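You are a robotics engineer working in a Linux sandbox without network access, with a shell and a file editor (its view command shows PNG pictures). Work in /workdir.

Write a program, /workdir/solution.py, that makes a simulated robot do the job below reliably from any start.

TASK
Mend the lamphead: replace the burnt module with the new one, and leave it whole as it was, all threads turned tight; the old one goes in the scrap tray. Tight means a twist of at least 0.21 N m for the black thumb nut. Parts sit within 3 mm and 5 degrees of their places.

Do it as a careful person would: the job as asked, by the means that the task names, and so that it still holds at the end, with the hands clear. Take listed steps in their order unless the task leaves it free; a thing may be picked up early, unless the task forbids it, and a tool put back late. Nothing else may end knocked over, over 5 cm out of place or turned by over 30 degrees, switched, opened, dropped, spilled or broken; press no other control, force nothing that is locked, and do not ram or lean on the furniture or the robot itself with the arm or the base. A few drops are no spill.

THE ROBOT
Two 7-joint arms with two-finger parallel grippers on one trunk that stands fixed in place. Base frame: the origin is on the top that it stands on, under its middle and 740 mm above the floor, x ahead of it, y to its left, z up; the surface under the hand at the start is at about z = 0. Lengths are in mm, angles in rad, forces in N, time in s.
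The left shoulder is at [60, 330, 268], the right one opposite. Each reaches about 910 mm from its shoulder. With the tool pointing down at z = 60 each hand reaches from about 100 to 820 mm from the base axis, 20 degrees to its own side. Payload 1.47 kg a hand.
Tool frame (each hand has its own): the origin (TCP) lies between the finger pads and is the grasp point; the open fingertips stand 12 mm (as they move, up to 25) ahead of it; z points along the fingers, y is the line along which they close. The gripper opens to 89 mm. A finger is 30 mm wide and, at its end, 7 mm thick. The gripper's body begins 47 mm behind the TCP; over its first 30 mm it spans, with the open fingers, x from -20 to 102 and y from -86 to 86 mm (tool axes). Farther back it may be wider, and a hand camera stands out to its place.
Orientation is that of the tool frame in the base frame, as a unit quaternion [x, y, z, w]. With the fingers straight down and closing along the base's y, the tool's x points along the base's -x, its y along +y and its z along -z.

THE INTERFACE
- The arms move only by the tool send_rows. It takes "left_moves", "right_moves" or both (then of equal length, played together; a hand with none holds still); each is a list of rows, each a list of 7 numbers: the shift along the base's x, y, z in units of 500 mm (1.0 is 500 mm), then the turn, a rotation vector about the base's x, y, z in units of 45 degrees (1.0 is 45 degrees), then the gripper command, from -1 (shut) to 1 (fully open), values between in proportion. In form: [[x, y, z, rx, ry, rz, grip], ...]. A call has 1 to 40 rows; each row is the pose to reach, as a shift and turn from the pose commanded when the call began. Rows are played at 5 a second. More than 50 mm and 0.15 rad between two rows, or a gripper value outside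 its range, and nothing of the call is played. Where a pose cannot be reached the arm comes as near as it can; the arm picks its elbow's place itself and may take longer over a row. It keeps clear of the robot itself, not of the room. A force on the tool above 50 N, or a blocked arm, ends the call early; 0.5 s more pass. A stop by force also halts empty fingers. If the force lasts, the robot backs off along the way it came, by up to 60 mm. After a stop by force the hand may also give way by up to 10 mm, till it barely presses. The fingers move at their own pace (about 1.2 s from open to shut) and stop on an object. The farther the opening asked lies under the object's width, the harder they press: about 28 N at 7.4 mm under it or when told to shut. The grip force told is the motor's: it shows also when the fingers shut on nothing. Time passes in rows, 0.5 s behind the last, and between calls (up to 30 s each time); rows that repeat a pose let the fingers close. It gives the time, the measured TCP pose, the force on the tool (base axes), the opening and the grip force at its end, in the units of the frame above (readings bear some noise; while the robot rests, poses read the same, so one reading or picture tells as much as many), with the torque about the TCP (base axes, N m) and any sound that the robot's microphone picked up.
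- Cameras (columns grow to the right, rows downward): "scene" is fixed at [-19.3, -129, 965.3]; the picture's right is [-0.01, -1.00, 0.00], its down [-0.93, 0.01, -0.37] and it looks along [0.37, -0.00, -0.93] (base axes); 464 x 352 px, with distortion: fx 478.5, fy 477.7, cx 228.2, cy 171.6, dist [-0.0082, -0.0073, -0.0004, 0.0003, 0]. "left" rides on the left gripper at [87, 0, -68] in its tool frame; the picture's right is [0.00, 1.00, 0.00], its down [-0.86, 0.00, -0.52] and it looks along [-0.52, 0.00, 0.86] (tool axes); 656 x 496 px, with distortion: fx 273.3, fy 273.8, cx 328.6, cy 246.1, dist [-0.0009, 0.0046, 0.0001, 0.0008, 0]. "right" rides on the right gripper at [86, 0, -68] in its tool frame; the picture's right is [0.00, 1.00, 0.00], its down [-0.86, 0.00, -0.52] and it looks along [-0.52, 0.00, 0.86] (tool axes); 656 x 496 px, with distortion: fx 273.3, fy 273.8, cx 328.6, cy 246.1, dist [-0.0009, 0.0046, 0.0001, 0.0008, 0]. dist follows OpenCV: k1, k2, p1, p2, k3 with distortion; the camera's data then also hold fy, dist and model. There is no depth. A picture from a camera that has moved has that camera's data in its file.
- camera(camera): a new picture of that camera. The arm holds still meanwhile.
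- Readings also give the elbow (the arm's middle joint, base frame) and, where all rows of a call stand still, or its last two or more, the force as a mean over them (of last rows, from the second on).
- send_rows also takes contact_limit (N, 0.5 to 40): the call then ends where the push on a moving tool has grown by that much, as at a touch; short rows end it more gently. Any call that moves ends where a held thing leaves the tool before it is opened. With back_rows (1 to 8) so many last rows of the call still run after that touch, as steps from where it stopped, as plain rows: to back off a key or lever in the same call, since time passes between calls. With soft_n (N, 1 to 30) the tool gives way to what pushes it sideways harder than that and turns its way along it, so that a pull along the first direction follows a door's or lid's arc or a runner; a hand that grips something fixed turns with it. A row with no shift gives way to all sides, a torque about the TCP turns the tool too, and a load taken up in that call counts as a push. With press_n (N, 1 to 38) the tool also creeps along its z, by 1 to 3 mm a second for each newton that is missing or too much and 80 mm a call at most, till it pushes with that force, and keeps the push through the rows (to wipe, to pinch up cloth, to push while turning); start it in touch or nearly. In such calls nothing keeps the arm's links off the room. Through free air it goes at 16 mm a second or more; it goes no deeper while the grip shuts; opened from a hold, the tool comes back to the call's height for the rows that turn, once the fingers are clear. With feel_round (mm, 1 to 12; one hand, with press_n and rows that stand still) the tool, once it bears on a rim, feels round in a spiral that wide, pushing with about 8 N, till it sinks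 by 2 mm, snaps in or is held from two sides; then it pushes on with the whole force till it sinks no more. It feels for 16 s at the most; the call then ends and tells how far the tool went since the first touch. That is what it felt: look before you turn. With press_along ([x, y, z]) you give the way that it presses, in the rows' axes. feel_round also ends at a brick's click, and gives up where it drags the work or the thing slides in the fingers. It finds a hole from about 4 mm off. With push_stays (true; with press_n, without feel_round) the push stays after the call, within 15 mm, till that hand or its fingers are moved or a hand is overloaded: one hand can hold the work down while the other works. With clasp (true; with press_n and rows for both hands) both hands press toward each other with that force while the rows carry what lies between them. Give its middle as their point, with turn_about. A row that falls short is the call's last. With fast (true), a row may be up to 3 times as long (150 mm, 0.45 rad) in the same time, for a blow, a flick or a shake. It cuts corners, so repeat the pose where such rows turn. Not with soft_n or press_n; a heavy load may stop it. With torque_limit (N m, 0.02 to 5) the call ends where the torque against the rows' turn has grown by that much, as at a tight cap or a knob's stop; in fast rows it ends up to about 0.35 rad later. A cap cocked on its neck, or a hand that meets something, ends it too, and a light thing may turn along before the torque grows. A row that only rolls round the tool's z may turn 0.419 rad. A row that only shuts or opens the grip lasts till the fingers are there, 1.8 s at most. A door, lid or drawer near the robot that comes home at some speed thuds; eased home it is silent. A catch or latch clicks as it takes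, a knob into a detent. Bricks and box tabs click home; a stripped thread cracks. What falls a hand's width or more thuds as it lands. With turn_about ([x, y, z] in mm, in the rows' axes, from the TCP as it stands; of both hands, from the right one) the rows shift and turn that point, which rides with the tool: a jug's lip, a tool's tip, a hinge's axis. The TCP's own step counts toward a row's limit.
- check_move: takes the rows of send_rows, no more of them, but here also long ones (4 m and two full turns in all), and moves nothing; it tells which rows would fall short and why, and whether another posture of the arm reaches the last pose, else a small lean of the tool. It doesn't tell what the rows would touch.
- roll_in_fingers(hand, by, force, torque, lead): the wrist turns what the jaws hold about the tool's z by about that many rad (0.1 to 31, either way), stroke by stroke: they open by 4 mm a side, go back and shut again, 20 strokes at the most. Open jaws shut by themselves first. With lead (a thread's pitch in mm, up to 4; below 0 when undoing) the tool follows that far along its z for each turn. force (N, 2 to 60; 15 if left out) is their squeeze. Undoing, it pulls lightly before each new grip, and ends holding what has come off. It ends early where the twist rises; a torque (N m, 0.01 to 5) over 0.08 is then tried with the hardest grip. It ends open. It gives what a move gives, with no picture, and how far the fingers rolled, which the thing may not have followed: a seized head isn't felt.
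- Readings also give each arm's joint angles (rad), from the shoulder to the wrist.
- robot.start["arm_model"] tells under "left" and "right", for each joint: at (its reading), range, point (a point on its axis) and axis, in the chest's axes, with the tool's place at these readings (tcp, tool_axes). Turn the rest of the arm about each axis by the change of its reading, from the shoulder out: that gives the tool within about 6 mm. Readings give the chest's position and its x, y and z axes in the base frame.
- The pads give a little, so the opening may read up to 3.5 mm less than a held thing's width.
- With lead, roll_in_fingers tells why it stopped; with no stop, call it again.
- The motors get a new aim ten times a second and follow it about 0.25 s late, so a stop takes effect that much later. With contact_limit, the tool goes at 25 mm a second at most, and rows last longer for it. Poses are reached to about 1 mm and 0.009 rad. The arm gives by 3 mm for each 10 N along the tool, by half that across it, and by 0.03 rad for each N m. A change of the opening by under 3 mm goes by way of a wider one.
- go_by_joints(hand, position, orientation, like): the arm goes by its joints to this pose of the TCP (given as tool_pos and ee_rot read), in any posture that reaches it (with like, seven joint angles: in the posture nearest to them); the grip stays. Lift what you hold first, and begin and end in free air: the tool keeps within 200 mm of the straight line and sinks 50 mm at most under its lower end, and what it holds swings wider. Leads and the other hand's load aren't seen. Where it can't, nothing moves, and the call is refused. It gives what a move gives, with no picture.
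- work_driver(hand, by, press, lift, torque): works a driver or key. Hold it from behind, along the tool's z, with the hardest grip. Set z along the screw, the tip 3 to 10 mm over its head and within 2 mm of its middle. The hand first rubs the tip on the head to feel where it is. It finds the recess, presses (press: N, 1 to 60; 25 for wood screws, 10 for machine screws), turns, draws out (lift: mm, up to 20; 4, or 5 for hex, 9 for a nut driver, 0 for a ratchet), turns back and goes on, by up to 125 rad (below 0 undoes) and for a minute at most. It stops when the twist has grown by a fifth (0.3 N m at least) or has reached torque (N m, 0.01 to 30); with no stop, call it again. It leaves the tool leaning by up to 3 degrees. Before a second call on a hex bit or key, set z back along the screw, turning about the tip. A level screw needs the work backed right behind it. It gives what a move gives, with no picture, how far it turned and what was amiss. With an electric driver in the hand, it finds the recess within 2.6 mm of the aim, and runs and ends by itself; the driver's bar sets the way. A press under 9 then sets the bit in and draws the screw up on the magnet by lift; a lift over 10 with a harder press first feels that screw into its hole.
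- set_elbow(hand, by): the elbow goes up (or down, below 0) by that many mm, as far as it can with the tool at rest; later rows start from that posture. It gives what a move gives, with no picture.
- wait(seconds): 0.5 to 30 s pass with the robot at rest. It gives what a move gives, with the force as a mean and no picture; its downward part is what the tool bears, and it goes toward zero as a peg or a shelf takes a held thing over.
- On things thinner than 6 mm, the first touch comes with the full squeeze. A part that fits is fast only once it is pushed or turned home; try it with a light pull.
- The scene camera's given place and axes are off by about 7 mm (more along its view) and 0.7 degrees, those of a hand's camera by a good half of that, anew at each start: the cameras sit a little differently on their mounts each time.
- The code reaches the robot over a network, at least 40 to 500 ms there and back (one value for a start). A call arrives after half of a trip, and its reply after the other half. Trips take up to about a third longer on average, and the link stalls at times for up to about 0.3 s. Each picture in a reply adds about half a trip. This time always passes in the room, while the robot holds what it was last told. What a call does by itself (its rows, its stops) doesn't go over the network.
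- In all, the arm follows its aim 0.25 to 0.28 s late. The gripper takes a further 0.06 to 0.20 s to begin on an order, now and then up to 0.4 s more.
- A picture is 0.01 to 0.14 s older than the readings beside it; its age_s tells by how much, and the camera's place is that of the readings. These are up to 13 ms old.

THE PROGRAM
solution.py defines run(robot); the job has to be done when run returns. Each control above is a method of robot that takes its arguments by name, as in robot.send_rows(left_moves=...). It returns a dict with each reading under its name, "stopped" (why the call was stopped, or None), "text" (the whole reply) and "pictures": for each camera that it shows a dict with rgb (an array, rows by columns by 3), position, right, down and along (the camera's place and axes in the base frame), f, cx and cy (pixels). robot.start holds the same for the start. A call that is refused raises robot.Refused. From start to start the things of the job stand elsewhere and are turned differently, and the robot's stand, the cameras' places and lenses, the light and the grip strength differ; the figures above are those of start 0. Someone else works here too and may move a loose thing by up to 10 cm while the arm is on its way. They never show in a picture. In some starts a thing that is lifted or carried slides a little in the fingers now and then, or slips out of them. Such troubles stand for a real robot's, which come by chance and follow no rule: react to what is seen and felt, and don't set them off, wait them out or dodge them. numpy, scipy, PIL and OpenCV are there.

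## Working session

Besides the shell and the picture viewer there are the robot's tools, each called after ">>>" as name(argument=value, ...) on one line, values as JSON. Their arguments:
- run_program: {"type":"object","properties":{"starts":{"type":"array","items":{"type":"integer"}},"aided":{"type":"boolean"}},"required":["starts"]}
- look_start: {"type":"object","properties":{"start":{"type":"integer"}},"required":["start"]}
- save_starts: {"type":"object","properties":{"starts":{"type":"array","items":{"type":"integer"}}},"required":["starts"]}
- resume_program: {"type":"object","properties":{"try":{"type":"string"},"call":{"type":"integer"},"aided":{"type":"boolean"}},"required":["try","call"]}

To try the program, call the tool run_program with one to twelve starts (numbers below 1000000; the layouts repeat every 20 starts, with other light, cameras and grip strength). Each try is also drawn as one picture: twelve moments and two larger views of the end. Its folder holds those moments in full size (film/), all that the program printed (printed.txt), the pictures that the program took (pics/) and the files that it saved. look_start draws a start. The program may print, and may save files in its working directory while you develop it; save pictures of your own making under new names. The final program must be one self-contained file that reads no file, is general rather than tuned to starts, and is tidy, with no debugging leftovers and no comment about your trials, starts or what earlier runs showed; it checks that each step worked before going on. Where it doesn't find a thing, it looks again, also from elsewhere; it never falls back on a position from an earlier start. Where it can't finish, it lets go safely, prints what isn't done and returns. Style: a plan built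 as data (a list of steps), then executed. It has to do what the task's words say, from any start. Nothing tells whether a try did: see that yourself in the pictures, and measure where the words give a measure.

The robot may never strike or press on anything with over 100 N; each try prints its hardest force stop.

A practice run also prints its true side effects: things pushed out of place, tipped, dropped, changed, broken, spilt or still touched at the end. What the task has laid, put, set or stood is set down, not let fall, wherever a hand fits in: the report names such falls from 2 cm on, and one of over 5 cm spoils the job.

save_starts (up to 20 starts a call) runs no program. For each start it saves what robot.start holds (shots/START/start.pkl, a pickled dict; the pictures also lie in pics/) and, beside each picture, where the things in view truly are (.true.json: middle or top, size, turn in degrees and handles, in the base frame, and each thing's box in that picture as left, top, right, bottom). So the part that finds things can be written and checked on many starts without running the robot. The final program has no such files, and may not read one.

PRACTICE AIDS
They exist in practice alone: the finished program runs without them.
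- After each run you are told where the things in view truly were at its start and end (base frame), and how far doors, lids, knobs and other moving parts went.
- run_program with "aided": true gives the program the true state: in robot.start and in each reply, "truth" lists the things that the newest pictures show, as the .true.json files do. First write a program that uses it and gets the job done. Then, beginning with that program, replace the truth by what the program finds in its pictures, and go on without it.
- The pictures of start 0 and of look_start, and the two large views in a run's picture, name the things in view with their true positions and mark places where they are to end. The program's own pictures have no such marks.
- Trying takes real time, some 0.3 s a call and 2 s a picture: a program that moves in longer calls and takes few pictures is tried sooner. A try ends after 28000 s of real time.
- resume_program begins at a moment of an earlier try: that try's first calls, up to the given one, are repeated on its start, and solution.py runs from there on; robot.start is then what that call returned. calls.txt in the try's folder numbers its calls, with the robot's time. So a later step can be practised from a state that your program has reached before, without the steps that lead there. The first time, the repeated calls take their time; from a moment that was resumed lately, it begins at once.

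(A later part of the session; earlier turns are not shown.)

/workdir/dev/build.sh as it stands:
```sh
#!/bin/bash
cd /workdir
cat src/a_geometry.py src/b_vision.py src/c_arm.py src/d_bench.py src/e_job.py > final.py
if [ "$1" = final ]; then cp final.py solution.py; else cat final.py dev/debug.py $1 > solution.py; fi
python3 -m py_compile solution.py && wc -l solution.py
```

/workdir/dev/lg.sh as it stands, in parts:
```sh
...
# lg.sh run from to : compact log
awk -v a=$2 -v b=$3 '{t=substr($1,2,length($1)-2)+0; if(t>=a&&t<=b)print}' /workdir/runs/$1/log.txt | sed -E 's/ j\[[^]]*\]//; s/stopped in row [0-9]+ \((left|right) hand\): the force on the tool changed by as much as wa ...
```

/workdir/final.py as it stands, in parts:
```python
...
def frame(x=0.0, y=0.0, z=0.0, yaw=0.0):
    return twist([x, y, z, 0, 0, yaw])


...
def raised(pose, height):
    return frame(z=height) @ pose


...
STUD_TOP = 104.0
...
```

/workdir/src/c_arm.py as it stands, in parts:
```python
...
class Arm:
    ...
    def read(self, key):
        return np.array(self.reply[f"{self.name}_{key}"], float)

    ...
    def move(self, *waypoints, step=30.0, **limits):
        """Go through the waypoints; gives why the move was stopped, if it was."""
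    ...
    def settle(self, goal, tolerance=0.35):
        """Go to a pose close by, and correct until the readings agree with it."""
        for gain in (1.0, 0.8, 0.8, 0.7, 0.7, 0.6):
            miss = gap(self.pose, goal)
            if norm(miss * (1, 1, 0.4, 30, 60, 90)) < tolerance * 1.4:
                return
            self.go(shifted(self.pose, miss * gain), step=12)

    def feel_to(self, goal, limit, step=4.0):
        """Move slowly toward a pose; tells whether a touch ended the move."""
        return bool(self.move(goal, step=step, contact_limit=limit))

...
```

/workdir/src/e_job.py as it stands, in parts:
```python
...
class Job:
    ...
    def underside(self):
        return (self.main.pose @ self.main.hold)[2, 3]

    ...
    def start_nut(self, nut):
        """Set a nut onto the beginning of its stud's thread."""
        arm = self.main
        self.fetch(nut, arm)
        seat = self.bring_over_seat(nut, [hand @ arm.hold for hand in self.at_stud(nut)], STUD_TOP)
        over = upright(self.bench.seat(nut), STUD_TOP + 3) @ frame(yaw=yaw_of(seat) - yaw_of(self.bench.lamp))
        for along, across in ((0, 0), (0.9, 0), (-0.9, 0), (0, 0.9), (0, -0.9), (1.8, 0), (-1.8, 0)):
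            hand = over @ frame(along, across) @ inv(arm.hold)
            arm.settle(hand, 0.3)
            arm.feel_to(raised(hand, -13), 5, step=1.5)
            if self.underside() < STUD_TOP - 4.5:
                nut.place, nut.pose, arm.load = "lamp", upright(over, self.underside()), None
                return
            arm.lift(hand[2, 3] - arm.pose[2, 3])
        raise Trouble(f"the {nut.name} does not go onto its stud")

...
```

```bash
cd /workdir; grep -n "does not go onto its stud" runs/024_start2/log.txt; n=$(grep -n "does not go onto its stud" runs/024_start2/log.txt | head -1 | cut -d: -f1); sed -n "$((n-52)),$((n+75))p" runs/024_start2/log.txt | sed -E 's/ j\[[^]]*\]//; s/stopped in row [0-9]+ \((left|right) hand\): the force on the tool changed by as much as was asked; the commanded pose now lies on the row.s line, as far along as the tool got/TOUCH/; s/ STOP .*//; s/ l-?0\.0,-?0\.0//g; s/(left|right) //' | cut -c1-190
```

```text
140:[453] !!!!! screw the first nut on the first nut does not go onto its stud
[393] refine [view23] dark (248.8,181.3,122.5 y142.2 l0.2,-0.1) . -> [(248.7,181.3,122.2 y142.2 l0.2,-0.1) 0.91] 
[393] refine [view23] dark (248.8,181.3,112.5 y142.2 l0.2,-0.1) . -> [(248.8,181.3,122.2 y142.2 l0.2,-0.1) 0.91] 
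[393] check_hold . -> True  hold(1.1,0.0,-28.4 y-60.0 l0.6,0.1)
[395] move (250.8,179.4,135.4 y141.8 l-0.4,0.5) -> None  @(251.1,179.3,135.1 y141.5 l-0.6,0.4) op28.8 F[-0.4, 0.2, 0.3]
[396] move (250.9,179.4,135.3 y141.7 l-0.4,0.4) -> None  @(251.2,179.3,135.2 y141.5 l-0.6,0.4) op28.8 F[-0.1, 0.1, 0.8]
[397] move (250.9,179.4,135.4 y141.7 l-0.4,0.4) -> None  @(250.2,179.9,135.2 y141.9 l-0.1,0.3) op28.8 F[1.2, 0.1, 0.2]
[398] move (250.6,179.6,135.3 y141.8 l-0.3,0.4) -> None  @(251.0,179.1,134.9 y141.8 l-0.1,0.3) op28.8 F[-1.0, -0.6, -0.6]
[399] move (250.9,179.3,135.2 y141.8 l-0.3,0.4) -> None  @(250.3,179.7,134.8 y141.8 l-0.6,0.4) op28.8 F[-0.3, 0.0, -0.2]
[400] move (250.6,179.5,135.2 y141.8 l-0.5,0.4) -> None  @(251.3,179.1,135.0 y141.8 l-0.6,0.4) op28.8 F[0.7, -1.0, 0.6]
[402] move (250.8,179.4,122.4 y141.8 l-0.4,0.5) -> TOUCH  @(250.8,179.5,130.2 y141.9 l-0.1,0.3) op28.8 F[0.2, 1.0, 0.9]
[403] move (250.8,179.5,135.4 y141.9 l-0.1,0.3) -> None  @(251.3,178.6,136.2 y142.0 l-0.1,0.4) op28.8 F[0.0, -0.7, -0.2]
[404] move (250.9,180.3,135.4 y141.8 l-0.4,0.5) -> None  @(249.8,180.2,135.1 y141.5 l-0.2,0.4) op28.8 F[-0.3, -0.7, -0.3]
[405] move (250.7,180.3,135.3 y141.7 l-0.3,0.4) -> None  @(251.3,180.1,134.8 y141.4 l-0.7,0.5) op28.8 F[0.5, -0.6, -0.3]
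[406] move (251.0,180.3,135.3 y141.7 l-0.4,0.5) -> None  @(250.9,181.8,134.7 y141.9 l-0.7,0.5) op28.8 F[1.8, 0.1, -0.5]
[408] move (250.9,180.8,135.2 y141.8 l-0.4,0.5) -> None  @(251.0,180.3,135.9 y142.0 l-0.1,0.4) op28.8 F[-0.1, 0.1, 0.0]
[409] move (251.0,180.3,135.5 y141.8 l-0.3,0.4) -> None  @(251.0,180.3,135.9 y142.0 l-0.1,0.4) op28.8 F[-0.1, -0.2, 0.4]
[410] move (251.0,180.3,135.6 y141.8 l-0.3,0.4) -> None  @(251.2,180.1,134.5 y141.5 l-0.1,0.6) op28.8 F[0.5, 0.1, 0.3]
[412] move (250.9,180.3,122.4 y141.8 l-0.4,0.5) -> TOUCH  @(250.6,179.9,130.2 y141.9 l-0.5,0.5) op28.8 F[-0.2, -0.3, 0.5]
[413] move (250.6,179.9,135.4 y141.9 l-0.5,0.5) -> None  @(251.3,180.0,136.2 y141.9 l-0.6,0.6) op28.8 F[0.6, -0.1, -1.0]
[414] move (250.7,178.5,135.4 y141.8 l-0.4,0.5) -> None  @(250.4,179.3,134.6 y141.5 l-0.2,0.4) op28.8 F[0.3, 0.1, 0.3]
[415] move (250.6,178.7,135.2 y141.7 l-0.3,0.4) -> None  @(250.9,178.2,135.8 y142.0 l-0.1,0.4) op28.8 F[0.4, 0.0, 0.0]
[416] move (250.7,178.5,135.5 y141.8 l-0.3,0.4) -> None  @(250.8,178.2,135.6 y141.9 l-0.5,0.5) op28.8 F[-0.1, 0.6, -0.3]
[417] move (250.7,178.4,135.5 y141.8 l-0.4,0.5) -> None  @(250.1,179.4,135.6 y141.5 l-0.7,0.5) op28.8 F[0.1, 0.6, -0.7]
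[418] move (250.5,178.8,135.5 y141.7 l-0.4,0.5) -> None  @(250.3,177.8,134.4 y142.0 l-0.0,0.5) op28.8 F[-0.1, -1.2, -0.5]
[420] move (250.5,178.2,135.0 y141.8 l-0.2,0.5) -> None  @(251.1,178.5,135.4 y142.0 l-0.0,0.5) op28.8 F[0.7, 0.1, 0.1]
[421] move (250.7,178.5,122.4 y141.8 l-0.4,0.5) -> TOUCH  @(250.6,178.9,130.6 y141.7 l-0.3,0.2) op28.8 F[-0.1, 0.4, 0.6]
[422] move (250.6,178.9,135.4 y141.7 l-0.3,0.2) -> None  @(251.0,178.8,135.7 y141.7 l-0.3,0.2) op28.8 F[-1.2, -0.2, 0.9]
[423] move (249.9,179.6,135.4 y141.8 l-0.4,0.5) -> None  @(248.8,178.8,135.5 y141.7 l-0.3,0.2) op28.8 F[-0.8, -0.8, -0.3]
[424] move (249.7,179.4,135.4 y141.8 l-0.3,0.4) -> None  @(250.3,179.6,134.5 y141.7 l-0.3,0.2) op28.8 F[0.7, -0.3, -0.6]
[426] move (250.0,179.6,135.2 y141.8 l-0.3,0.4) -> None  @(249.8,179.8,136.0 y141.7 l-0.8,0.9) op28.8 F[0.4, 0.2, 1.0]
[427] move (249.9,179.6,135.6 y141.7 l-0.5,0.6) -> None  @(250.1,179.7,135.5 y141.8 l-0.3,0.2) op28.8 F[0.4, 0.2, -0.4]
[428] move (249.9,179.6,122.4 y141.8 l-0.4,0.5) -> TOUCH  @(249.3,179.3,130.3 y141.8 l-0.3,0.2) op28.8 F[-1.2, -0.1, 0.1]
[430] move (249.3,179.3,135.4 y141.8 l-0.3,0.2) -> None  @(249.3,179.5,135.1 y141.8 l-0.3,0.2) op28.8 F[-0.2, -0.5, -0.1]
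[431] move (251.7,179.3,135.4 y141.8 l-0.4,0.5) -> None  @(252.5,179.7,135.7 y141.8 l-0.2,0.8) op28.8 F[0.0, 0.1, -1.1]
[432] move (251.9,179.4,135.5 y141.8 l-0.3,0.5) -> None  @(251.8,178.7,135.7 y141.7 l-0.3,0.2) op28.8 F[-0.7, -0.8, -0.1]
[433] move (251.7,179.2,135.5 y141.8 l-0.3,0.4) -> None  @(251.7,178.8,135.5 y141.8 l-0.2,0.3) op28.8 F[0.1, -0.6, -0.3]
[434] move (251.7,179.1,135.4 y141.8 l-0.3,0.4) -> None  @(252.2,179.8,134.8 y141.7 l-0.7,0.9) op28.8 F[0.4, 0.3, -1.2]
[435] move (251.8,179.4,135.2 y141.7 l-0.4,0.6) -> None  @(251.6,179.0,136.1 y141.8 l-0.3,0.4) op28.8 F[0.7, 0.5, 0.0]
[436] move (251.7,179.2,135.7 y141.8 l-0.3,0.4) -> None  @(251.5,179.1,136.0 y141.7 l-0.3,0.2) op28.8 F[0.8, 0.9, -0.1]
[438] move (251.7,179.3,122.4 y141.8 l-0.4,0.5) -> TOUCH  @(251.1,179.6,130.7 y141.8 l-0.3,0.2) op28.8 F[-0.5, 0.0, 0.6]
[439] move (251.1,179.6,135.4 y141.8 l-0.3,0.2) -> None  @(251.5,179.3,135.9 y141.8 l-0.3,0.4) op28.8 F[0.5, 0.8, -0.7]
[440] move (251.1,181.2,135.4 y141.8 l-0.4,0.5) -> None  @(250.6,181.5,134.5 y141.8 l-0.3,0.2) op28.8 F[0.0, 0.8, -0.2]
[441] move (251.0,181.3,135.2 y141.8 l-0.3,0.4) -> None  @(251.7,182.1,135.8 y141.2 l-0.2,0.8) op28.8 F[-0.1, -0.7, -0.1]
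[442] move (251.2,181.4,135.5 y141.7 l-0.3,0.5) -> None  @(250.5,181.4,134.3 y141.7 l-0.7,0.9) op28.8 F[-0.2, 0.2, 0.6]
[443] move (250.9,181.3,135.1 y141.7 l-0.4,0.6) -> None  @(251.6,180.5,135.5 y141.8 l-0.3,0.2) op28.8 F[0.0, 0.7, -0.6]
[444] move (251.2,181.0,135.4 y141.8 l-0.3,0.4) -> None  @(251.0,181.4,135.4 y141.8 l-0.3,0.2) op28.8 F[0.2, 0.5, 0.4]
[446] move (251.1,181.2,122.4 y141.8 l-0.4,0.5) -> TOUCH  @(250.9,180.6,130.7 y141.7 l-0.3,0.2) op28.8 F[-0.9, -0.1, 0.0]
[448] move (250.9,180.6,135.4 y141.7 l-0.3,0.2) -> None  @(251.9,180.2,135.9 y141.8 l-0.2,0.3) op28.8 F[0.2, 0.4, -0.3]
[449] move (250.5,177.6,135.4 y141.8 l-0.4,0.5) -> None  @(250.2,177.8,135.3 y141.7 l-0.7,0.9) op28.8 F[-0.3, -0.5, -0.4]
[450] move (250.5,177.7,135.4 y141.8 l-0.4,0.5) -> None  @(250.6,177.7,135.4 y141.8 l-0.3,0.2) op28.8 F[-0.5, 0.3, -0.5]
[452] move (250.5,177.6,122.4 y141.8 l-0.4,0.5) -> TOUCH  @(250.0,178.3,130.9 y141.7 l-0.2,0.3) op28.8 F[-0.6, 1.5, 0.4]
[453] move (250.0,178.3,135.4 y141.7 l-0.2,0.3) -> None  @(250.2,178.1,135.0 y141.7 l-0.2,0.3) op28.8 F[-0.2, 0.0, -0.1]
[453] !!!!! screw the first nut on the first nut does not go onto its stud
[453] ===== free the hands
[455] move (250.2,178.1,155.0 y141.7 l-0.2,0.3) -> None  @(249.9,178.0,154.8 y141.7 l-0.2,0.3) op28.8 F[-0.3, 0.4, 0.0]
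[458] move (380.6,179.4,64.4 y150.0 l-0.4,0.5) -> None  @(381.2,179.7,64.2 y149.7 l-0.4,0.5) op28.8 F[0.2, 0.3, -1.0]
[462] move (380.6,179.4,24.4 y150.0 l-0.4,0.5) -> TOUCH  @(380.7,178.4,27.8 y150.3 l-0.4,0.5) op28.8 F[0.9, -0.5, -0.1]
[464] set_fingers 44 -> None  @(380.7,178.4,27.7 y150.3 l-0.4,0.5) op44.1 F[0.0, -0.3, -0.5]
[465] move (380.7,178.4,79.7 y150.3 l-0.4,0.5) -> None  @(381.0,179.6,80.1 y150.3 l-0.4,0.6) op44.1 F[-0.5, 0.4, 0.0]
[465] look 24 (381.0,179.6,80.1 y150.3 l-0.4,0.6) black thumb nut[381.0, 179.0, 9.0]y46.0t0
[465] search [view24] dark (380.1,179.0,0.0 y90.3) 60 . -> [(380.9,179.7,0.0 y90.3) 0.95] 
[465] refine [view24] dark (380.9,179.7,0.0 y90.3) . 10 False -> [(380.9,178.3,-0.0 y90.3) 1.00] 
[465] ===== screw the first nut on
[467] move (380.9,178.3,69.5 y150.3) -> None  @(380.9,178.9,69.9 y150.3 l-0.1,-0.1) op52.0 F[0.5, -1.0, 0.9]
[467] look 25 (380.9,178.9,69.9 y150.3 l-0.1,-0.1) black thumb nut[381.0, 179.0, 9.0]y46.0t0
[467] search [view25] dark (380.9,178.3,0.0 y90.3) 110 . -> [(379.7,179.1,0.0 y90.3) 0.93] 
[467] refine [view25] dark (379.7,179.1,0.0 y90.3) . 10 False -> [(380.7,178.4,-0.0 y90.3) 1.00] 
[469] move (380.7,178.4,49.5 y150.3) -> None  @(379.8,177.1,48.4 y150.3 l0.1,0.1) op52.0 F[0.1, 0.2, 0.1]
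[470] move (380.5,178.2,49.3 y150.3) -> None  @(380.9,177.5,49.4 y150.3 l0.1,0.1) op52.0 F[0.6, 0.3, 0.5]
[472] move (380.7,178.4,27.5 y150.3) -> None  @(381.1,178.7,27.9 y150.3 l-0.1,-0.1) op52.0 F[0.0, 0.9, -0.3]
[474] set_fingers 0 -> None  @(380.6,179.1,28.0 y150.3 l-0.1,-0.1) op28.7 F[-0.2, -0.2, 0.1]
[474] look 26 (380.6,179.1,28.0 y150.3 l-0.1,-0.1) black thumb nut[381.0, 179.0, 9.0]y45.0t0
[474] refine [view26] dark (381.0,178.9,0.0 y150.3) . -> [(380.1,179.4,0.0 y150.3) 0.94] 
[474] check_hold . -> True  hold(0.5,-0.0,-28.0 y-60.0 l-0.1,0.1)
[476] move (380.6,179.1,40.0 y150.3 l-0.1,-0.1) -> None  @(380.0,178.9,40.4 y150.2 l-0.1,-0.1) op28.7 F[-0.5, 0.4, -0.1]
[480] move (250.3,180.0,150.0 y141.8 l-0.1,-0.1) -> None  @(249.7,180.4,149.0 y141.7 l-0.0,-0.3) op28.7 F[0.7, 0.5, -0.1]
[480] look 27 (249.7,180.4,149.0 y141.7 l-0.0,-0.3) black thumb nut[250.0, 181.0, 130.0]y37.0t0
[480] refine [view27] dark (249.2,180.8,121.0 y141.7 l0.0,-0.1) . -> [(249.2,180.8,120.7 y141.7 l0.0,-0.1) 0.91] 
[480] refine [view27] dark (249.2,180.8,111.0 y141.7 l0.0,-0.1) . -> [(249.2,180.8,120.7 y141.7 l0.0,-0.1) 0.91] 
[480] check_hold . -> True  hold(0.5,0.0,-28.3 y-60.0 l-0.1,0.1)
[481] move (250.7,179.7,135.3 y141.8 l-0.1,-0.1) -> None  @(251.1,178.9,135.6 y141.7 l-0.0,-0.3) op28.7 F[0.8, 0.4, 0.4]
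[482] move (250.8,179.5,135.4 y141.8 l-0.1,-0.2) -> None  @(251.2,178.9,135.8 y141.7 l-0.0,-0.3) op28.7 F[-0.5, 0.1, 0.3]
[483] move (250.8,179.5,135.4 y141.8 l-0.1,-0.2) -> None  @(251.3,180.4,134.8 y141.7 l0.1,0.1) op28.7 F[-0.2, 0.2, 0.1]
[484] move (250.9,179.9,135.1 y141.7 l-0.0,-0.1) -> None  @(250.3,179.7,135.6 y141.7 l-0.5,-0.2) op28.7 F[0.0, -0.7, 0.2]
[486] move (250.6,179.7,135.4 y141.7 l-0.2,-0.2) -> None  @(251.4,180.4,135.0 y141.7 l0.0,-0.4) op28.7 F[-1.6, 0.2, -1.0]
[487] move (251.0,180.0,135.2 y141.7 l-0.0,-0.2) -> None  @(250.5,179.8,135.3 y141.7 l0.1,0.1) op28.7 F[-0.1, -1.2, -0.3]
[489] move (250.7,179.7,122.3 y141.8 l-0.1,-0.1) -> TOUCH  @(250.7,179.8,130.2 y141.7 l0.1,0.1) op28.7 F[-0.8, 0.9, 1.1]
[490] move (250.7,179.8,135.3 y141.7 l0.1,0.1) -> None  @(251.2,178.7,136.0 y141.7 l-0.0,-0.3) op28.7 F[0.4, 0.0, -0.2]
[491] move (250.8,180.6,135.3 y141.8 l-0.1,-0.1) -> None  @(250.9,180.7,134.7 y141.7 l-0.0,-0.3) op28.7 F[-0.4, 0.0, -0.6]
[493] move (250.8,180.6,122.3 y141.8 l-0.1,-0.1) -> TOUCH  @(249.9,180.2,125.5 y142.3 l0.4,0.0) op28.7 F[-4.0, -3.7, 1.2]
[557] roll 31.00 0.30 -> [19.37 ]  @(250.7,180.3,122.5 y-68.2 l-0.1,-0.9) op44.3 F[1.1, 0.3, 0.4]
[619] roll 30.89 0.30 -> [15.71 ]  @(249.6,181.4,118.7 y-69.0 l-0.7,-0.0) op44.3 F[-0.1, 1.1, -0.4]
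[653] roll 15.18 0.30 -> [3.02 the twist at the wrist rose to the torque asked for]  @(249.9,180.5,118.1 y109.6 l0.4,0.2) op44.3 F[-1.0, -0.1, 0.2]
[655] move (249.9,180.5,143.1 y109.6 l0.4,0.2) -> None  @(249.6,180.4,142.9 y109.6 l0.4,0.2) op44.3 F[0.7, 0.1, -0.1]
[658] move (249.6,180.4,157.2 y141.7) -> None  @(249.7,180.5,156.8 y141.7 l0.2,0.1) op44.3 F[-0.5, 0.3, -0.3]
[659] raise_elbow -> None  @(249.7,180.5,156.8 y141.7 l0.2,0.1) op44.3 F[0.6, -0.1, -0.7]
[659] look 28 (249.7,180.5,156.8 y141.7 l0.2,0.1)
[659] refine [view28] dark (250.3,180.1,91.0 y-90.2) . -> [(250.0,179.8,89.2 y-90.2) 0.53] 
[659] ===== check that the first nut is tight
[661] move (250.3,180.1,148.9 y141.8) -> None  @(250.2,180.2,150.1 y141.7 l-0.3,0.1) op46.2 F[-0.4, 0.2, -0.4]
[662] move (250.3,180.1,137.5 y141.8) -> None  @(250.7,179.9,137.7 y141.7 l0.1,-0.1) op46.2 F[-0.1, -0.3, 0.0]
[664] move (250.3,180.1,117.5 y141.8) -> None  @(250.4,180.0,116.1 y141.7 l-0.2,-0.1) op46.2 F[-0.7, 0.1, -0.1]
[677] roll 1.50 0.30 -> [0.02 the twist at the wrist rose to the torque asked for]  @(250.7,179.5,116.3 y136.8 l-0.1,-0.0) op43.8 F[0.2, 0.7, 0.5]
[679] move (250.7,179.5,141.3 y136.8 l-0.1,-0.0) -> None  @(250.4,179.6,142.0 y136.8 l-0.1,-0.0) op43.8 F[0.7, -0.1, -0.2]
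[680] move (250.4,179.6,149.2 y141.7) -> None  @(250.5,179.4,148.6 y141.7 l-0.1,-0.0) op43.8 F[0.3, 0.2, 0.2]
[681] raise_elbow -> None  @(250.4,179.4,148.6 y141.7 l-0.1,-0.0) op43.8 F[-0.1, 0.0, -0.7]
[681] ===== twist mine
[683] move (250.3,180.1,148.9 y141.8) -> None  @(251.1,180.5,148.8 y141.7 l-0.1,-0.0) op45.6 F[-0.2, -0.2, -0.3]
[684] move (250.3,180.1,137.5 y141.8) -> None  @(250.0,180.0,137.8 y141.7 l-0.1,-0.0) op45.6 F[-0.4, 0.3, 0.7]
[686] move (250.3,180.1,117.5 y141.8) -> None  @(250.2,180.0,117.8 y141.7 l0.4,0.0) op45.6 F[0.6, 0.0, 0.4]
[688] set_fingers 0 -> None  @(250.2,180.0,117.9 y141.6 l0.4,0.0) op28.9 F[-0.1, 0.6, 0.7]
[688]    twist -0.004 141.57 0.01 []
[688]    twist -0.004 141.21 0.14 []
[688]    twist -0.004 141.1 0.18 []
[688]    twist -0.004 140.99 -0.17 []
[688]    twist -0.004 140.74 0.23 []
[688]    twist -0.004 140.59 -0.05 []
[688]    twist -0.004 140.23 -0.06 []
[688]    twist -0.004 140.12 0.03 []
[688]    twist -0.004 139.76 0.05 []
[688]    twist -0.004 139.65 0.17 []
[688]    twist -0.004 139.4 0.14 []
[688]    twist -0.004 139.29 0.14 []
[688]    twist -0.004 139.04 0.15 []
[688]    twist -0.004 138.67 0.25 []
[688]    twist -0.004 138.53 0.08 []
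[688]    twist -0.004 138.27 0.28 []
[688]    twist -0.004 138.06 0.32 []
```

```bash
cd /workdir; ls dev; cat dev/x_torque.py; awk '{print}' runs/024_start2/calls.txt | grep -n -E " (39[0-9]|40[0-3])\.[0-9]" | head -30; head -3 runs/024_start2/calls.txt
```

```text
bare.pkl
build.sh
cal0.py
col.py
core0.py
debug.py
kin.py
lg.sh
lib0.py
lib1.py
m.png
m2.png
meas.py
mont.py
ortho.py
scenes0.png
scenes1.png
slides.py
src_016
src_020
src_021
src_022
sub.py
summ.py
t1.py
t10.py
t11.py
t12.py
t13.py
t2.py
t3.py
t4.py
t5.py
t6.py
t7.py
t8.py
t9.py
vis0.py
vt.py
x_drop.py
x_torque.py
x_turn.py

def _twist_test(job, name):
    arm, nut = job.main, job.things[name]
    def true_yaw():
        T = [t for t in arm.robot.camera(camera=arm.name)["truth"] if "nut" in t["name"] and np.hypot(*(np.array(t["centre"][:2]) - arm.pose[:2, 3])) < 10]
        return T[0]["yaw"] if T else None
    def turn(by):
        row = [0, 0, 0, 0, 0, by / (PI / 4), -1]
        arm.reply = arm.robot.send_rows(**{arm.name + "_moves": [row] * 3})
        _log("   twist", round(by, 4), round(np.degrees(yaw_of(arm.pose)), 2), arm.read("wrist_torque")[2], [arm.reply[k] for k in arm.reply if "sound" in k])
        return arm.read("wrist_torque")[2]
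    out = name
    for way, limit in ((-1, 0.25), (1, 0.9)):
        job.lower_over(nut, job.at_stud(nut)); arm.pinch(nut)
        y0, series = true_yaw(), []
        for i in range(45):
            series.append(abs(turn(way * 0.004)))
            if np.mean(series[-2:]) > limit: break
        out += f" | {'tighter' if way < 0 else 'looser'}: {len(series)} steps, peak {max(series):.2f} last {np.mean(series[-3:]):.2f} nut yaw {y0} -> {true_yaw()}"
        arm.set_fingers(46); arm.lift(25)
    print(out)
PLAN = [p for p in PLAN if p[0].startswith(("find", "measure", "choose")) or "first nut" in p[0]]
PLAN += [("twist mine", _twist_test, "first nut"), ("twist as found", _twist_test, "second nut")]
112:112 391.9 s send_rows
113:113 392.9 s send_rows
114:114 393.1 s camera
115:115 394.6 s send_rows
116:116 395.6 s send_rows
117:117 396.7 s send_rows
118:118 397.8 s send_rows
119:119 398.9 s send_rows
120:120 400.0 s send_rows
121:121 401.9 s send_rows
122:122 403.2 s send_rows
1 1.2 s send_rows
2 2.9 s send_rows
3 3.1 s check_move
```

```bash
cd /workdir; cat > solution.py <<'EOF'
import numpy as np
def run(robot):
    r = robot.start
    def show(tag):
        print(tag, round(r["time_s"],1), r["left_tool_pos"], r["left_ft_force"], r["left_opening"], (r["stopped"] or "")[:150])
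    def go(target, n=3, **k):
        nonlocal r
        d = (np.array(target) - np.array(r["left_tool_pos"]))
        rows = [[*(d * min(i + 1, n) / n / 500).tolist(), 0, 0, 0, -1] for i in range(n + 1)]
        r = robot.send_rows(left_moves=rows, **k)
    show("start")
    for dx, dy in ((None, None), (1.5, 0), (-1.5, 0), (0, 1.5), (0, -1.5), (2.5, 2)):
        if dx is not None:
            go([r["left_tool_pos"][0], r["left_tool_pos"][1], 136], 3, contact_limit=14); show("up")
            go([250.8 + dx, 179.9 + dy, 136]); 
            go([250.8 + dx, 179.9 + dy, 122.4], 9, contact_limit=5); show(f"touch {dx} {dy}")
        if r["left_tool_pos"][2] > 128:
            r = robot.send_rows(left_moves=[[0, 0, 0, 0, 0, 0, -1]] * 2, press_n=6, feel_round=2.5); show("   felt")
EOF
```

```text
(no output)
```

>>> resume_program(try="024_start2", call=121, aided=true)

```text
start 2: the program ran to its end; ended at 454 s after 21 calls; force stops 0; side effects: ch nut0 is still touched; picture: runs/025_start2/film.png
truly, at the start (base frame, mm): module middle [250.0, 144.0, 51.0], turned -90.0 degrees; module middle [250.0, 100.0, 51.0], turned -90.0 degrees; module middle [352.0, -165.0, 6.0], turned 109.0 degrees; reflector block middle [250.0, 100.0, 64.0], turned -90.0 degrees; lens plate middle [250.0, 100.0, 77.0], turned -90.0 degrees; lamp hood middle [250.0, 100.0, 84.0], turned -90.0 degrees; black thumb nut middle [250.0, 180.0, 99.0], turned -90.0 degrees; black thumb nut middle [250.0, 20.0, 99.0], turned -90.0 degrees; burnt module middle [250.0, 56.0, 51.0], turned -90.0 degrees; scrap top [366.0, 32.0, 4.0], turned -112.0 degrees; lamphead leaflet middle [570.0, 45.0, 133.0], turned -94.0 degrees; scrap tray middle [366.0, 32.0, 15.0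], turned -112.0 degrees
truly, at the end (base frame, mm): module middle [250.0, 144.0, 51.0], turned -90.0 degrees; module middle [250.0, 100.0, 51.0], turned -90.0 degrees; module middle [352.0, -165.0, 6.0], turned 109.0 degrees; reflector block middle [250.0, 100.0, 64.0], turned -90.0 degrees; lens plate middle [250.0, 100.0, 77.0], turned -90.0 degrees; lamp hood middle [250.0, 100.0, 85.0], turned -90.0 degrees; black thumb nut middle [250.0, 180.0, 106.0], turned 37.0 degrees; black thumb nut middle [250.0, 20.0, 99.0], turned -90.0 degrees; burnt module middle [250.0, 56.0, 51.0], turned -90.0 degrees; scrap top [366.0, 32.0, 4.0], turned -112.0 degrees; scrap tray middle [366.0, 32.0, 15.0], turned -112.0 degrees; lamphead leaflet middle [570.0, 45.0, 133.0], turned -94.0 degrees
it sank and bears again, or is held from two sides; the commanded pose is now the measured one
up 415.5 [249.8, 180.3, 125.5] [1.2, -1.1, -0.7] 28.8 stopped in row 3 (left hand): the force on the tool changed by as much as was asked; the commanded pose now lies on the row's line, as far along as th
touch -1.5 0 419.0 [249.3, 179.6, 130.3] [1.1, 0.0, -0.2] 28.8 stopped in row 7 (left hand): the force on the tool changed by as much as was asked; the commanded pose now lies on the row's line, as far along as th
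   felt 426.9 [249.7, 180.3, 125.4] [0.3, 1.0, -0.2] 28.8 stopped in row 2 (left hand): it sank and bears again, or is held from two sides; the commanded pose is now the measured one
up 428.2 [249.7, 180.3, 125.4] [-0.3, 0.8, 0.8] 28.8 stopped in row 3 (left hand): the force on the tool changed by as much as was asked; the commanded pose now lies on the row's line, as far along as th
touch 0 1.5 431.8 [250.6, 181.1, 130.7] [-0.7, -1.3, 0.6] 28.8 stopped in row 7 (left hand): the force on the tool changed by as much as was asked; the commanded pose now lies on the row's line, as far along as th
   felt 435.5 [249.6, 180.4, 125.4] [0.4, -0.5, 0.4] 28.8 stopped in row 2 (left hand): it sank and bears again, or is held from two sides; the commanded pose is now the measured one
up 436.7 [249.7, 180.5, 126.6] [1.6, -1.5, -0.8] 28.8 stopped in row 3 (left hand): the force on the tool changed by as much as was asked; the commanded pose now lies on the row's line, as far along as th
touch 0 -1.5 440.0 [250.1, 178.4, 131.5] [-0.8, 0.5, 0.0] 28.8 stopped in row 5 (left hand): the force on the tool changed by as much as was asked; the commanded pose now lies on the row's line, as far along as th
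   felt 443.6 [249.6, 180.4, 125.6] [1.0, 0.2, 0.4] 28.8 stopped in row 2 (left hand): it sank and bears again, or is held from two sides; the commanded pose is now the measured one
up 444.9 [249.6, 180.7, 126.4] [1.5, -0.7, -1.2] 28.8 stopped in row 3 (left hand): the force on the tool changed by as much as was asked; the commanded pose now lies on the row's line, as far along as th
touch 2.5 2 448.1 [253.6, 182.0, 131.7] [-0.3, 0.9, 0.8] 28.8 stopped in row 6 (left hand): the force on the tool changed by as much as was asked; the commanded pose now lies on the row's line, as far along as th
   felt 453.9 [249.8, 180.7, 125.4] [0.6, -0.9, 0.1] 28.8 stopped in row 2 (left hand): it sank and bears again, or is held from two sides; the commanded pose is now the measured one
```

```bash
cd /workdir; cp -r src dev/src_024; python3 - <<'EOF'
p='src/e_job.py'
s=open(p).read()
a='''        for along, across in ((0, 0), (0.9, 0), (-0.9, 0), (0, 0.9), (0, -0.9), (1.8, 0), (-1.8, 0)):
            hand = over @ frame(along, across) @ inv(arm.hold)
            arm.settle(hand, 0.3)
            arm.feel_to(raised(hand, -13), 5, step=1.5)
            if self.underside() < STUD_TOP - 4.5:
'''
b='''        for along, across in ((0, 0), (1.2, 0), (-1.2, 0), (0, 1.2), (0, -1.2)):
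            hand = over @ frame(along, across) @ inv(arm.hold)
            arm.settle(hand, 0.3)
            arm.feel_to(raised(hand, -13), 5, step=1.5)
            if self.underside() >= STUD_TOP - 4.5:
                arm.move(arm.pose, press_n=6, feel_round=2.5)
            if self.underside() < STUD_TOP - 4.5:
'''
assert s.count(a)==1
open(p,'w').write(s.replace(a,b))
EOF
dev/build.sh final; sed -n 285,310p src/e_job.py; grep -n -i -E "debug|trial|earlier|start [0-9]|open\(|pickle|truth|TODO" solution.py; python3 -m pyflakes solution.py 2>&1 | head; awk 'length>140' solution.py | wc -l
```

```text
1510 solution.py

    def across_lamp(self, poses):
        """Of a part's poses, those at which the fingers close across the lamphead."""
        return [pose for pose in poses if abs(np.sin(yaw_of(pose) - yaw_of(self.bench.lamp))) < 0.5]

    def lift_off(self, thing):
        arm = self.main
        hands = [thing.pose @ frame(z=thing.shape.grip - UNDERCUT * thing.shape.is_plate, yaw=turn) for turn in thing.shape.turns()]
        self.lower_over(thing, arm.handy(self.across_lamp(hands)))
        arm.close_on(thing)
        arm.lift(STUD_TOP + 8 - thing.pose[2, 3] if thing.shape.is_plate else 22)

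    def at_stud(self, nut):
        """Poses of the hand round a nut that sits on its stud."""
        grasp = self.bench.seat(nut) @ frame(z=NUT.grip)
        return [self.main.wound(grasp, winding) for winding in (0, 0.7, -0.7, 1.4, -1.4)]

    def unscrew(self, nut):
        """Turn a nut off its stud. The fingers go back down as it climbs, to end with a deep grip."""
        arm = self.main
        self.lower_over(nut, self.at_stud(nut))
        height = arm.pose[2, 3]
        arm.pinch(nut)
        for _ in range(7):
            _, stopped = arm.roll(-31, torque=0.6)
            if stopped and abs(arm.opening - NUT.width) < 3:
python3.13: No module named pyflakes
1
```

>>> run_program(starts=[40,41,102,44,45,46,47,48,49,50,51,52])

```text
start 40: the program ran to its end; ended at 1533 s after 430 calls; force stops 0; side effects: none; picture: runs/026_start40/film.png
truly, at the start (base frame, mm): module middle [300.0, -156.0, 51.0], turned -90.0 degrees; module middle [300.0, -200.0, 51.0], turned -90.0 degrees; module middle [430.0, -311.0, 6.0], turned -161.0 degrees; reflector block middle [300.0, -200.0, 64.0], turned -90.0 degrees; lens plate middle [300.0, -200.0, 77.0], turned -90.0 degrees; lamp hood middle [300.0, -200.0, 84.0], turned -90.0 degrees; black thumb nut middle [300.0, -120.0, 99.0], turned -90.0 degrees; black thumb nut middle [300.0, -280.0, 99.0], turned -90.0 degrees; burnt module middle [300.0, -244.0, 51.0], turned -90.0 degrees; scrap top [420.0, 70.0, 4.0], turned -90.0 degrees; lamphead leaflet middle [616.0, -259.0, 133.0], turned -93.0 degrees; scrap tray middle [420.0, 70.0, 15.0], turned -90.0 degrees
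truly, at the end (base frame, mm): module middle [300.0, -156.0, 51.0], turned -90.0 degrees; module middle [300.0, -200.0, 51.0], turned -90.0 degrees; module middle [300.0, -244.0, 51.0], turned -90.0 degrees; reflector block middle [300.0, -199.0, 64.0], turned -90.0 degrees; lens plate middle [300.0, -200.0, 77.0], turned -90.0 degrees; lamp hood middle [300.0, -199.0, 84.0], turned -91.0 degrees; black thumb nut middle [300.0, -120.0, 99.0], turned 78.0 degrees; black thumb nut middle [300.0, -280.0, 99.0], turned 53.0 degrees; burnt module middle [421.0, 68.0, 10.0], turned -132.0 degrees; scrap top [420.0, 70.0, 4.0], turned -90.0 degrees; strap clamp middle [379.0, 745.0, 5.0], turned 0.0 degrees; brass thumb nut middle [280.0, 790.0, 9.0], turned -90.0 degrees; strap clamp middle [379.0, 800.0, 5.0], turned 0.0 degrees
set the new module in: the new module slipped out of the fingers
Done: the lamphead is mended, both nuts are tight and the burnt module is in the scrap tray.

start 41: the simulator could not run this start; take another

start 102: the program ran to its end; ended at 1642 s after 504 calls; force stops 0; side effects: none; picture: runs/026_start102/film.png
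truly, at the start (base frame, mm): module middle [250.0, 144.0, 51.0], turned -90.0 degrees; module middle [250.0, 100.0, 51.0], turned -90.0 degrees; module middle [352.0, -165.0, 6.0], turned 109.0 degrees; reflector block middle [250.0, 100.0, 64.0], turned -90.0 degrees; lens plate middle [250.0, 100.0, 77.0], turned -90.0 degrees; lamp hood middle [250.0, 100.0, 84.0], turned -90.0 degrees; black thumb nut middle [250.0, 180.0, 99.0], turned -90.0 degrees; black thumb nut middle [250.0, 20.0, 99.0], turned -90.0 degrees; burnt module middle [250.0, 56.0, 51.0], turned -90.0 degrees; scrap top [366.0, 32.0, 4.0], turned -112.0 degrees; lamphead leaflet middle [570.0, 45.0, 133.0], turned -94.0 degrees; scrap tray middle [366.0, 32.0, 15.0], turned -112.0 degrees
truly, at the end (base frame, mm): module middle [250.0, 144.0, 51.0], turned -90.0 degrees; module middle [250.0, 100.0, 51.0], turned -90.0 degrees; module middle [250.0, 56.0, 51.0], turned 90.0 degrees; reflector block middle [250.0, 100.0, 64.0], turned -90.0 degrees; lens plate middle [250.0, 100.0, 77.0], turned -90.0 degrees; lamp hood middle [250.0, 99.0, 84.0], turned -90.0 degrees; black thumb nut middle [250.0, 180.0, 99.0], turned 66.0 degrees; black thumb nut middle [250.0, 20.0, 99.0], turned 35.0 degrees; burnt module middle [365.0, 32.0, 10.0], turned -67.0 degrees; scrap top [366.0, 32.0, 4.0], turned -112.0 degrees
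put the reflector back: the reflector slipped out of the fingers
put the lens plate back: the lens plate slipped out of the fingers
Done: the lamphead is mended, both nuts are tight and the burnt module is in the scrap tray.

start 44: the simulator could not run this start; take another

start 45: the simulator could not run this start; take another

start 46: the program ran to its end; ended at 1433 s after 416 calls; force stops 1, the hardest at 50 N; side effects: none; picture: runs/026_start46/film.png
truly, at the start (base frame, mm): module middle [250.0, -156.0, 51.0], turned -90.0 degrees; module middle [250.0, -200.0, 51.0], turned -90.0 degrees; module middle [439.0, -316.0, 6.0], turned 57.0 degrees; reflector block middle [250.0, -200.0, 64.0], turned -90.0 degrees; lens plate middle [250.0, -200.0, 77.0], turned -90.0 degrees; lamp hood middle [250.0, -200.0, 84.0], turned -90.0 degrees; black thumb nut middle [250.0, -120.0, 99.0], turned -90.0 degrees; black thumb nut middle [250.0, -280.0, 99.0], turned -90.0 degrees; burnt module middle [250.0, -244.0, 51.0], turned -90.0 degrees; scrap top [370.0, 70.0, 4.0], turned -90.0 degrees; scrap tray middle [370.0, 70.0, 15.0], turned -90.0 degrees; lamphead leaflet middle [593.0, -252.0, 133.0], turned -90.0 degrees
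truly, at the end (base frame, mm): module middle [250.0, -156.0, 51.0], turned -90.0 degrees; module middle [250.0, -200.0, 51.0], turned -90.0 degrees; module middle [250.0, -244.0, 51.0], turned 90.0 degrees; reflector block middle [251.0, -199.0, 64.0], turned -90.0 degrees; lens plate middle [251.0, -200.0, 77.0], turned -90.0 degrees; lamp hood middle [250.0, -200.0, 84.0], turned -90.0 degrees; black thumb nut middle [250.0, -120.0, 99.0], turned 89.0 degrees; black thumb nut middle [250.0, -280.0, 99.0], turned 52.0 degrees; burnt module middle [371.0, 73.0, 10.0], turned -132.0 degrees; scrap top [370.0, 70.0, 4.0], turned -90.0 degrees; strap clamp middle [329.0, 745.0, 5.0], turned 0.0 degrees; strap clamp middle [329.0, 800.0, 5.0], turned 0.0 degrees; brass thumb nut middle [230.0, 790.0, 9.0], turned -90.0 degrees
Done: the lamphead is mended, both nuts are tight and the burnt module is in the scrap tray.

start 47: the program ran to its end; ended at 1510 s after 423 calls; force stops 0; side effects: none; picture: runs/026_start47/film.png
truly, at the start (base frame, mm): module middle [200.0, -6.0, 51.0], turned -90.0 degrees; module middle [200.0, -50.0, 51.0], turned -90.0 degrees; module middle [260.0, -264.0, 6.0], turned -67.0 degrees; reflector block middle [200.0, -50.0, 64.0], turned -90.0 degrees; lens plate middle [200.0, -50.0, 77.0], turned -90.0 degrees; lamp hood middle [200.0, -50.0, 84.0], turned -90.0 degrees; black thumb nut middle [200.0, 30.0, 99.0], turned -90.0 degrees; black thumb nut middle [200.0, -130.0, 99.0], turned -90.0 degrees; burnt module middle [200.0, -94.0, 51.0], turned -90.0 degrees; scrap top [320.0, 220.0, 4.0], turned -90.0 degrees; lamphead leaflet middle [499.0, -95.0, 133.0], turned -77.0 degrees; scrap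 tray middle [320.0, 220.0, 15.0], turned -90.0 degrees
truly, at the end (base frame, mm): module middle [200.0, -6.0, 51.0], turned -90.0 degrees; module middle [200.0, -50.0, 51.0], turned -90.0 degrees; module middle [200.0, -94.0, 51.0], turned 0.0 degrees; reflector block middle [201.0, -49.0, 64.0], turned -90.0 degrees; lens plate middle [200.0, -50.0, 77.0], turned -90.0 degrees; lamp hood middle [200.0, -49.0, 84.0], turned -90.0 degrees; black thumb nut middle [200.0, 30.0, 99.0], turned -97.0 degrees; black thumb nut middle [200.0, -130.0, 99.0], turned 69.0 degrees; burnt module middle [319.0, 222.0, 10.0], turned -87.0 degrees; scrap top [320.0, 220.0, 4.0], turned -90.0 degrees
Done: the lamphead is mended, both nuts are tight and the burnt module is in the scrap tray.

start 48: the program ran to its end; ended at 2445 s after 590 calls; force stops 0; side effects: none; picture: runs/026_start48/film.png
truly, at the start (base frame, mm): module middle [200.0, -106.0, 51.0], turned -90.0 degrees; module middle [200.0, -150.0, 51.0], turned -90.0 degrees; module middle [296.0, -101.0, 6.0], turned 37.0 degrees; reflector block middle [200.0, -150.0, 64.0], turned -90.0 degrees; lens plate middle [200.0, -150.0, 77.0], turned -90.0 degrees; lamp hood middle [200.0, -150.0, 84.0], turned -90.0 degrees; black thumb nut middle [200.0, -70.0, 99.0], turned -90.0 degrees; black thumb nut middle [200.0, -230.0, 99.0], turned -90.0 degrees; burnt module middle [200.0, -194.0, 51.0], turned -90.0 degrees; scrap top [320.0, 120.0, 4.0], turned -90.0 degrees; lamphead leaflet middle [527.0, -86.0, 133.0], turned -89.0 degrees; scrap tray middle [320.0, 120.0, 15.0], turned -90.0 degrees
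truly, at the end (base frame, mm): module middle [200.0, -106.0, 51.0], turned -90.0 degrees; module middle [200.0, -150.0, 51.0], turned -90.0 degrees; module middle [200.0, -194.0, 51.0], turned 90.0 degrees; reflector block middle [201.0, -150.0, 64.0], turned -90.0 degrees; lens plate middle [200.0, -149.0, 77.0], turned -90.0 degrees; lamp hood middle [201.0, -149.0, 84.0], turned -90.0 degrees; black thumb nut middle [200.0, -70.0, 99.0], turned 69.0 degrees; black thumb nut middle [200.0, -230.0, 99.0], turned 137.0 degrees; burnt module middle [320.0, 122.0, 10.0], turned -87.0 degrees; scrap top [320.0, 120.0, 4.0], turned -90.0 degrees; strap clamp middle [279.0, 795.0, 5.0], turned 0.0 degrees
put the burnt module in the scrap tray: the right hand fell short of its goal
screw the second nut on: the second nut did not come tight (the wrist has no room to roll)
screw the second nut on: the second nut did not come tight (the wrist has no room to roll)
screw the second nut on: the second nut did not come tight (the wrist has no room to roll)
Done: the lamphead is mended, both nuts are tight and the burnt module is in the scrap tray.

start 49: the simulator could not run this start; take another

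start 50: the program did not end by itself; ended at 72 s after 38 calls; force stops 0; side effects: none; picture: runs/026_start50/film.png
truly, at the start (base frame, mm): module middle [250.0, -56.0, 51.0], turned -90.0 degrees; module middle [250.0, -100.0, 51.0], turned -90.0 degrees; module middle [359.0, -190.0, 6.0], turned -83.0 degrees; reflector block middle [250.0, -100.0, 64.0], turned -90.0 degrees; lens plate middle [250.0, -100.0, 77.0], turned -90.0 degrees; lamp hood middle [250.0, -100.0, 84.0], turned -90.0 degrees; black thumb nut middle [250.0, -20.0, 99.0], turned -90.0 degrees; black thumb nut middle [250.0, -180.0, 99.0], turned -90.0 degrees; burnt module middle [250.0, -144.0, 51.0], turned -90.0 degrees; scrap top [370.0, 170.0, 4.0], turned -90.0 degrees; lamphead leaflet middle [563.0, -26.0, 133.0], turned -84.0 degrees; scrap tray middle [370.0, 170.0, 15.0], turned -90.0 degrees
truly, at the end (base frame, mm): module middle [250.0, -56.0, 51.0], turned -90.0 degrees; module middle [250.0, -100.0, 51.0], turned -90.0 degrees; module middle [359.0, -190.0, 6.0], turned -83.0 degrees; reflector block middle [250.0, -100.0, 64.0], turned -90.0 degrees; lens plate middle [250.0, -100.0, 77.0], turned -90.0 degrees; lamp hood middle [250.0, -100.0, 84.0], turned -90.0 degrees; black thumb nut middle [250.0, -20.0, 99.0], turned -90.0 degrees; black thumb nut middle [250.0, -180.0, 99.0], turned -90.0 degrees; burnt module middle [250.0, -144.0, 51.0], turned -90.0 degrees; scrap top [370.0, 170.0, 4.0], turned -90.0 degrees; lamphead leaflet middle [563.0, -26.0, 133.0], turned -84.0 degrees; scrap tray middle [370.0, 170.0, 15.0], turned -90.0 degrees; strap clamp middle [329.0, 845.0, 5.0], turned 0.0 degrees

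start 51: the program ran to its end; ended at 1475 s after 415 calls; force stops 0; side effects: none; picture: runs/026_start51/film.png
truly, at the start (base frame, mm): module middle [250.0, -56.0, 51.0], turned -90.0 degrees; module middle [250.0, -100.0, 51.0], turned -90.0 degrees; module middle [338.0, -3.0, 6.0], turned -65.0 degrees; reflector block middle [250.0, -100.0, 64.0], turned -90.0 degrees; lens plate middle [250.0, -100.0, 77.0], turned -90.0 degrees; lamp hood middle [250.0, -100.0, 84.0], turned -90.0 degrees; black thumb nut middle [250.0, -20.0, 99.0], turned -90.0 degrees; black thumb nut middle [250.0, -180.0, 99.0], turned -90.0 degrees; burnt module middle [250.0, -144.0, 51.0], turned -90.0 degrees; scrap top [370.0, 170.0, 4.0], turned -90.0 degrees; lamphead leaflet middle [524.0, -205.0, 133.0], turned -92.0 degrees; scrap tray middle [370.0, 170.0, 15.0], turned -90.0 degrees
truly, at the end (base frame, mm): module middle [250.0, -56.0, 51.0], turned -90.0 degrees; module middle [250.0, -100.0, 51.0], turned -90.0 degrees; module middle [250.0, -144.0, 51.0], turned 0.0 degrees; reflector block middle [251.0, -99.0, 64.0], turned -90.0 degrees; lens plate middle [250.0, -99.0, 77.0], turned -90.0 degrees; lamp hood middle [250.0, -100.0, 84.0], turned -90.0 degrees; black thumb nut middle [250.0, -20.0, 99.0], turned 55.0 degrees; black thumb nut middle [250.0, -180.0, 99.0], turned 43.0 degrees; burnt module middle [371.0, 172.0, 10.0], turned -133.0 degrees; scrap top [370.0, 170.0, 4.0], turned -90.0 degrees; strap clamp middle [329.0, 845.0, 5.0], turned 0.0 degrees
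Done: the lamphead is mended, both nuts are tight and the burnt module is in the scrap tray.

start 52: the simulator could not run this start; take another
```

```bash
cd /workdir; free -g; nproc; df -h /workdir /tmp | cat; ls runs | grep 026; for s in 50 41 44; do echo == $s; ls runs/026_start$s; cat runs/026_start$s/printed.txt; tail -5 runs/026_start$s/calls.txt; done; du -sh runs
```

```text
               total        used        free      shared  buff/cache   available
Mem:               3           0           3           0           0           3
Swap:              0           0           0
2
Filesystem      Size  Used Avail Use% Mounted on
/dev/vda        252G  6.0G   76G   8% /
/dev/vda        252G  6.0G   76G   8% /
026_start102
026_start40
026_start41
026_start44
026_start45
026_start46
026_start47
026_start48
026_start49
026_start50
026_start51
026_start52
== 50
calls.txt
film
film.png
pics
printed.txt
solution.py
34 65.5 s camera
35 65.7 s check_move
36 70.6 s send_rows
37 71.6 s send_rows
38 71.7 s camera
== 41
pics
printed.txt
solution.py
== 44
pics
printed.txt
solution.py
4.6G	runstail: cannot open 'runs/026_start41/calls.txt' for reading: No such file or directory
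tail: cannot open 'runs/026_start44/calls.txt' for reading: No such file or directory
```

```bash
cd /workdir; cat runs/026_start46/printed.txt; grep -v -E "s (send_rows|check_move|camera)$" runs/026_start46/calls.txt | head -70; ls runs/026_start46 runs/026_start46/film; ls runs/026_start46/pics | head -5
```

```text
Done: the lamphead is mended, both nuts are tight and the burnt module is in the scrap tray.
44 77.8 s set_elbow
48 84.1 s set_elbow
55 96.2 s set_elbow
59 101.9 s set_elbow
63 107.7 s set_elbow
79 135.5 s set_elbow
92 225.6 s roll_in_fingers
94 302.8 s roll_in_fingers
96 335.5 s roll_in_fingers
102 351.0 s set_elbow
112 372.9 s set_elbow
117 444.6 s roll_in_fingers
119 519.8 s roll_in_fingers
121 552.8 s roll_in_fingers
127 569.0 s set_elbow
128 570.1 s set_elbow
259 846.4 s set_elbow
348 1058.0 s roll_in_fingers
349 1121.9 s roll_in_fingers
350 1156.2 s roll_in_fingers
354 1162.4 s set_elbow
368 1184.1 s set_elbow
377 1258.1 s roll_in_fingers
378 1320.9 s roll_in_fingers
379 1355.1 s roll_in_fingers
383 1361.8 s set_elbow
384 1362.9 s set_elbow
390 1382.6 s roll_in_fingers
394 1387.8 s set_elbow
397 1392.4 s set_elbow
401 1409.8 s roll_in_fingers
405 1415.0 s set_elbow
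406 1416.1 s set_elbow
runs/026_start46:
calls.txt
film
film.png
pics
printed.txt
solution.py

runs/026_start46/film:
00_0s.png
01_30s.png
02_63s.png
03_89s.png
04_117s.png
05_149s.png
06_356s.png
07_553s.png
08_691s.png
09_853s.png
10_1183s.png
11_1433s.png
000_left.json
000_left.png
000_right.json
000_right.png
000_scene.json
```

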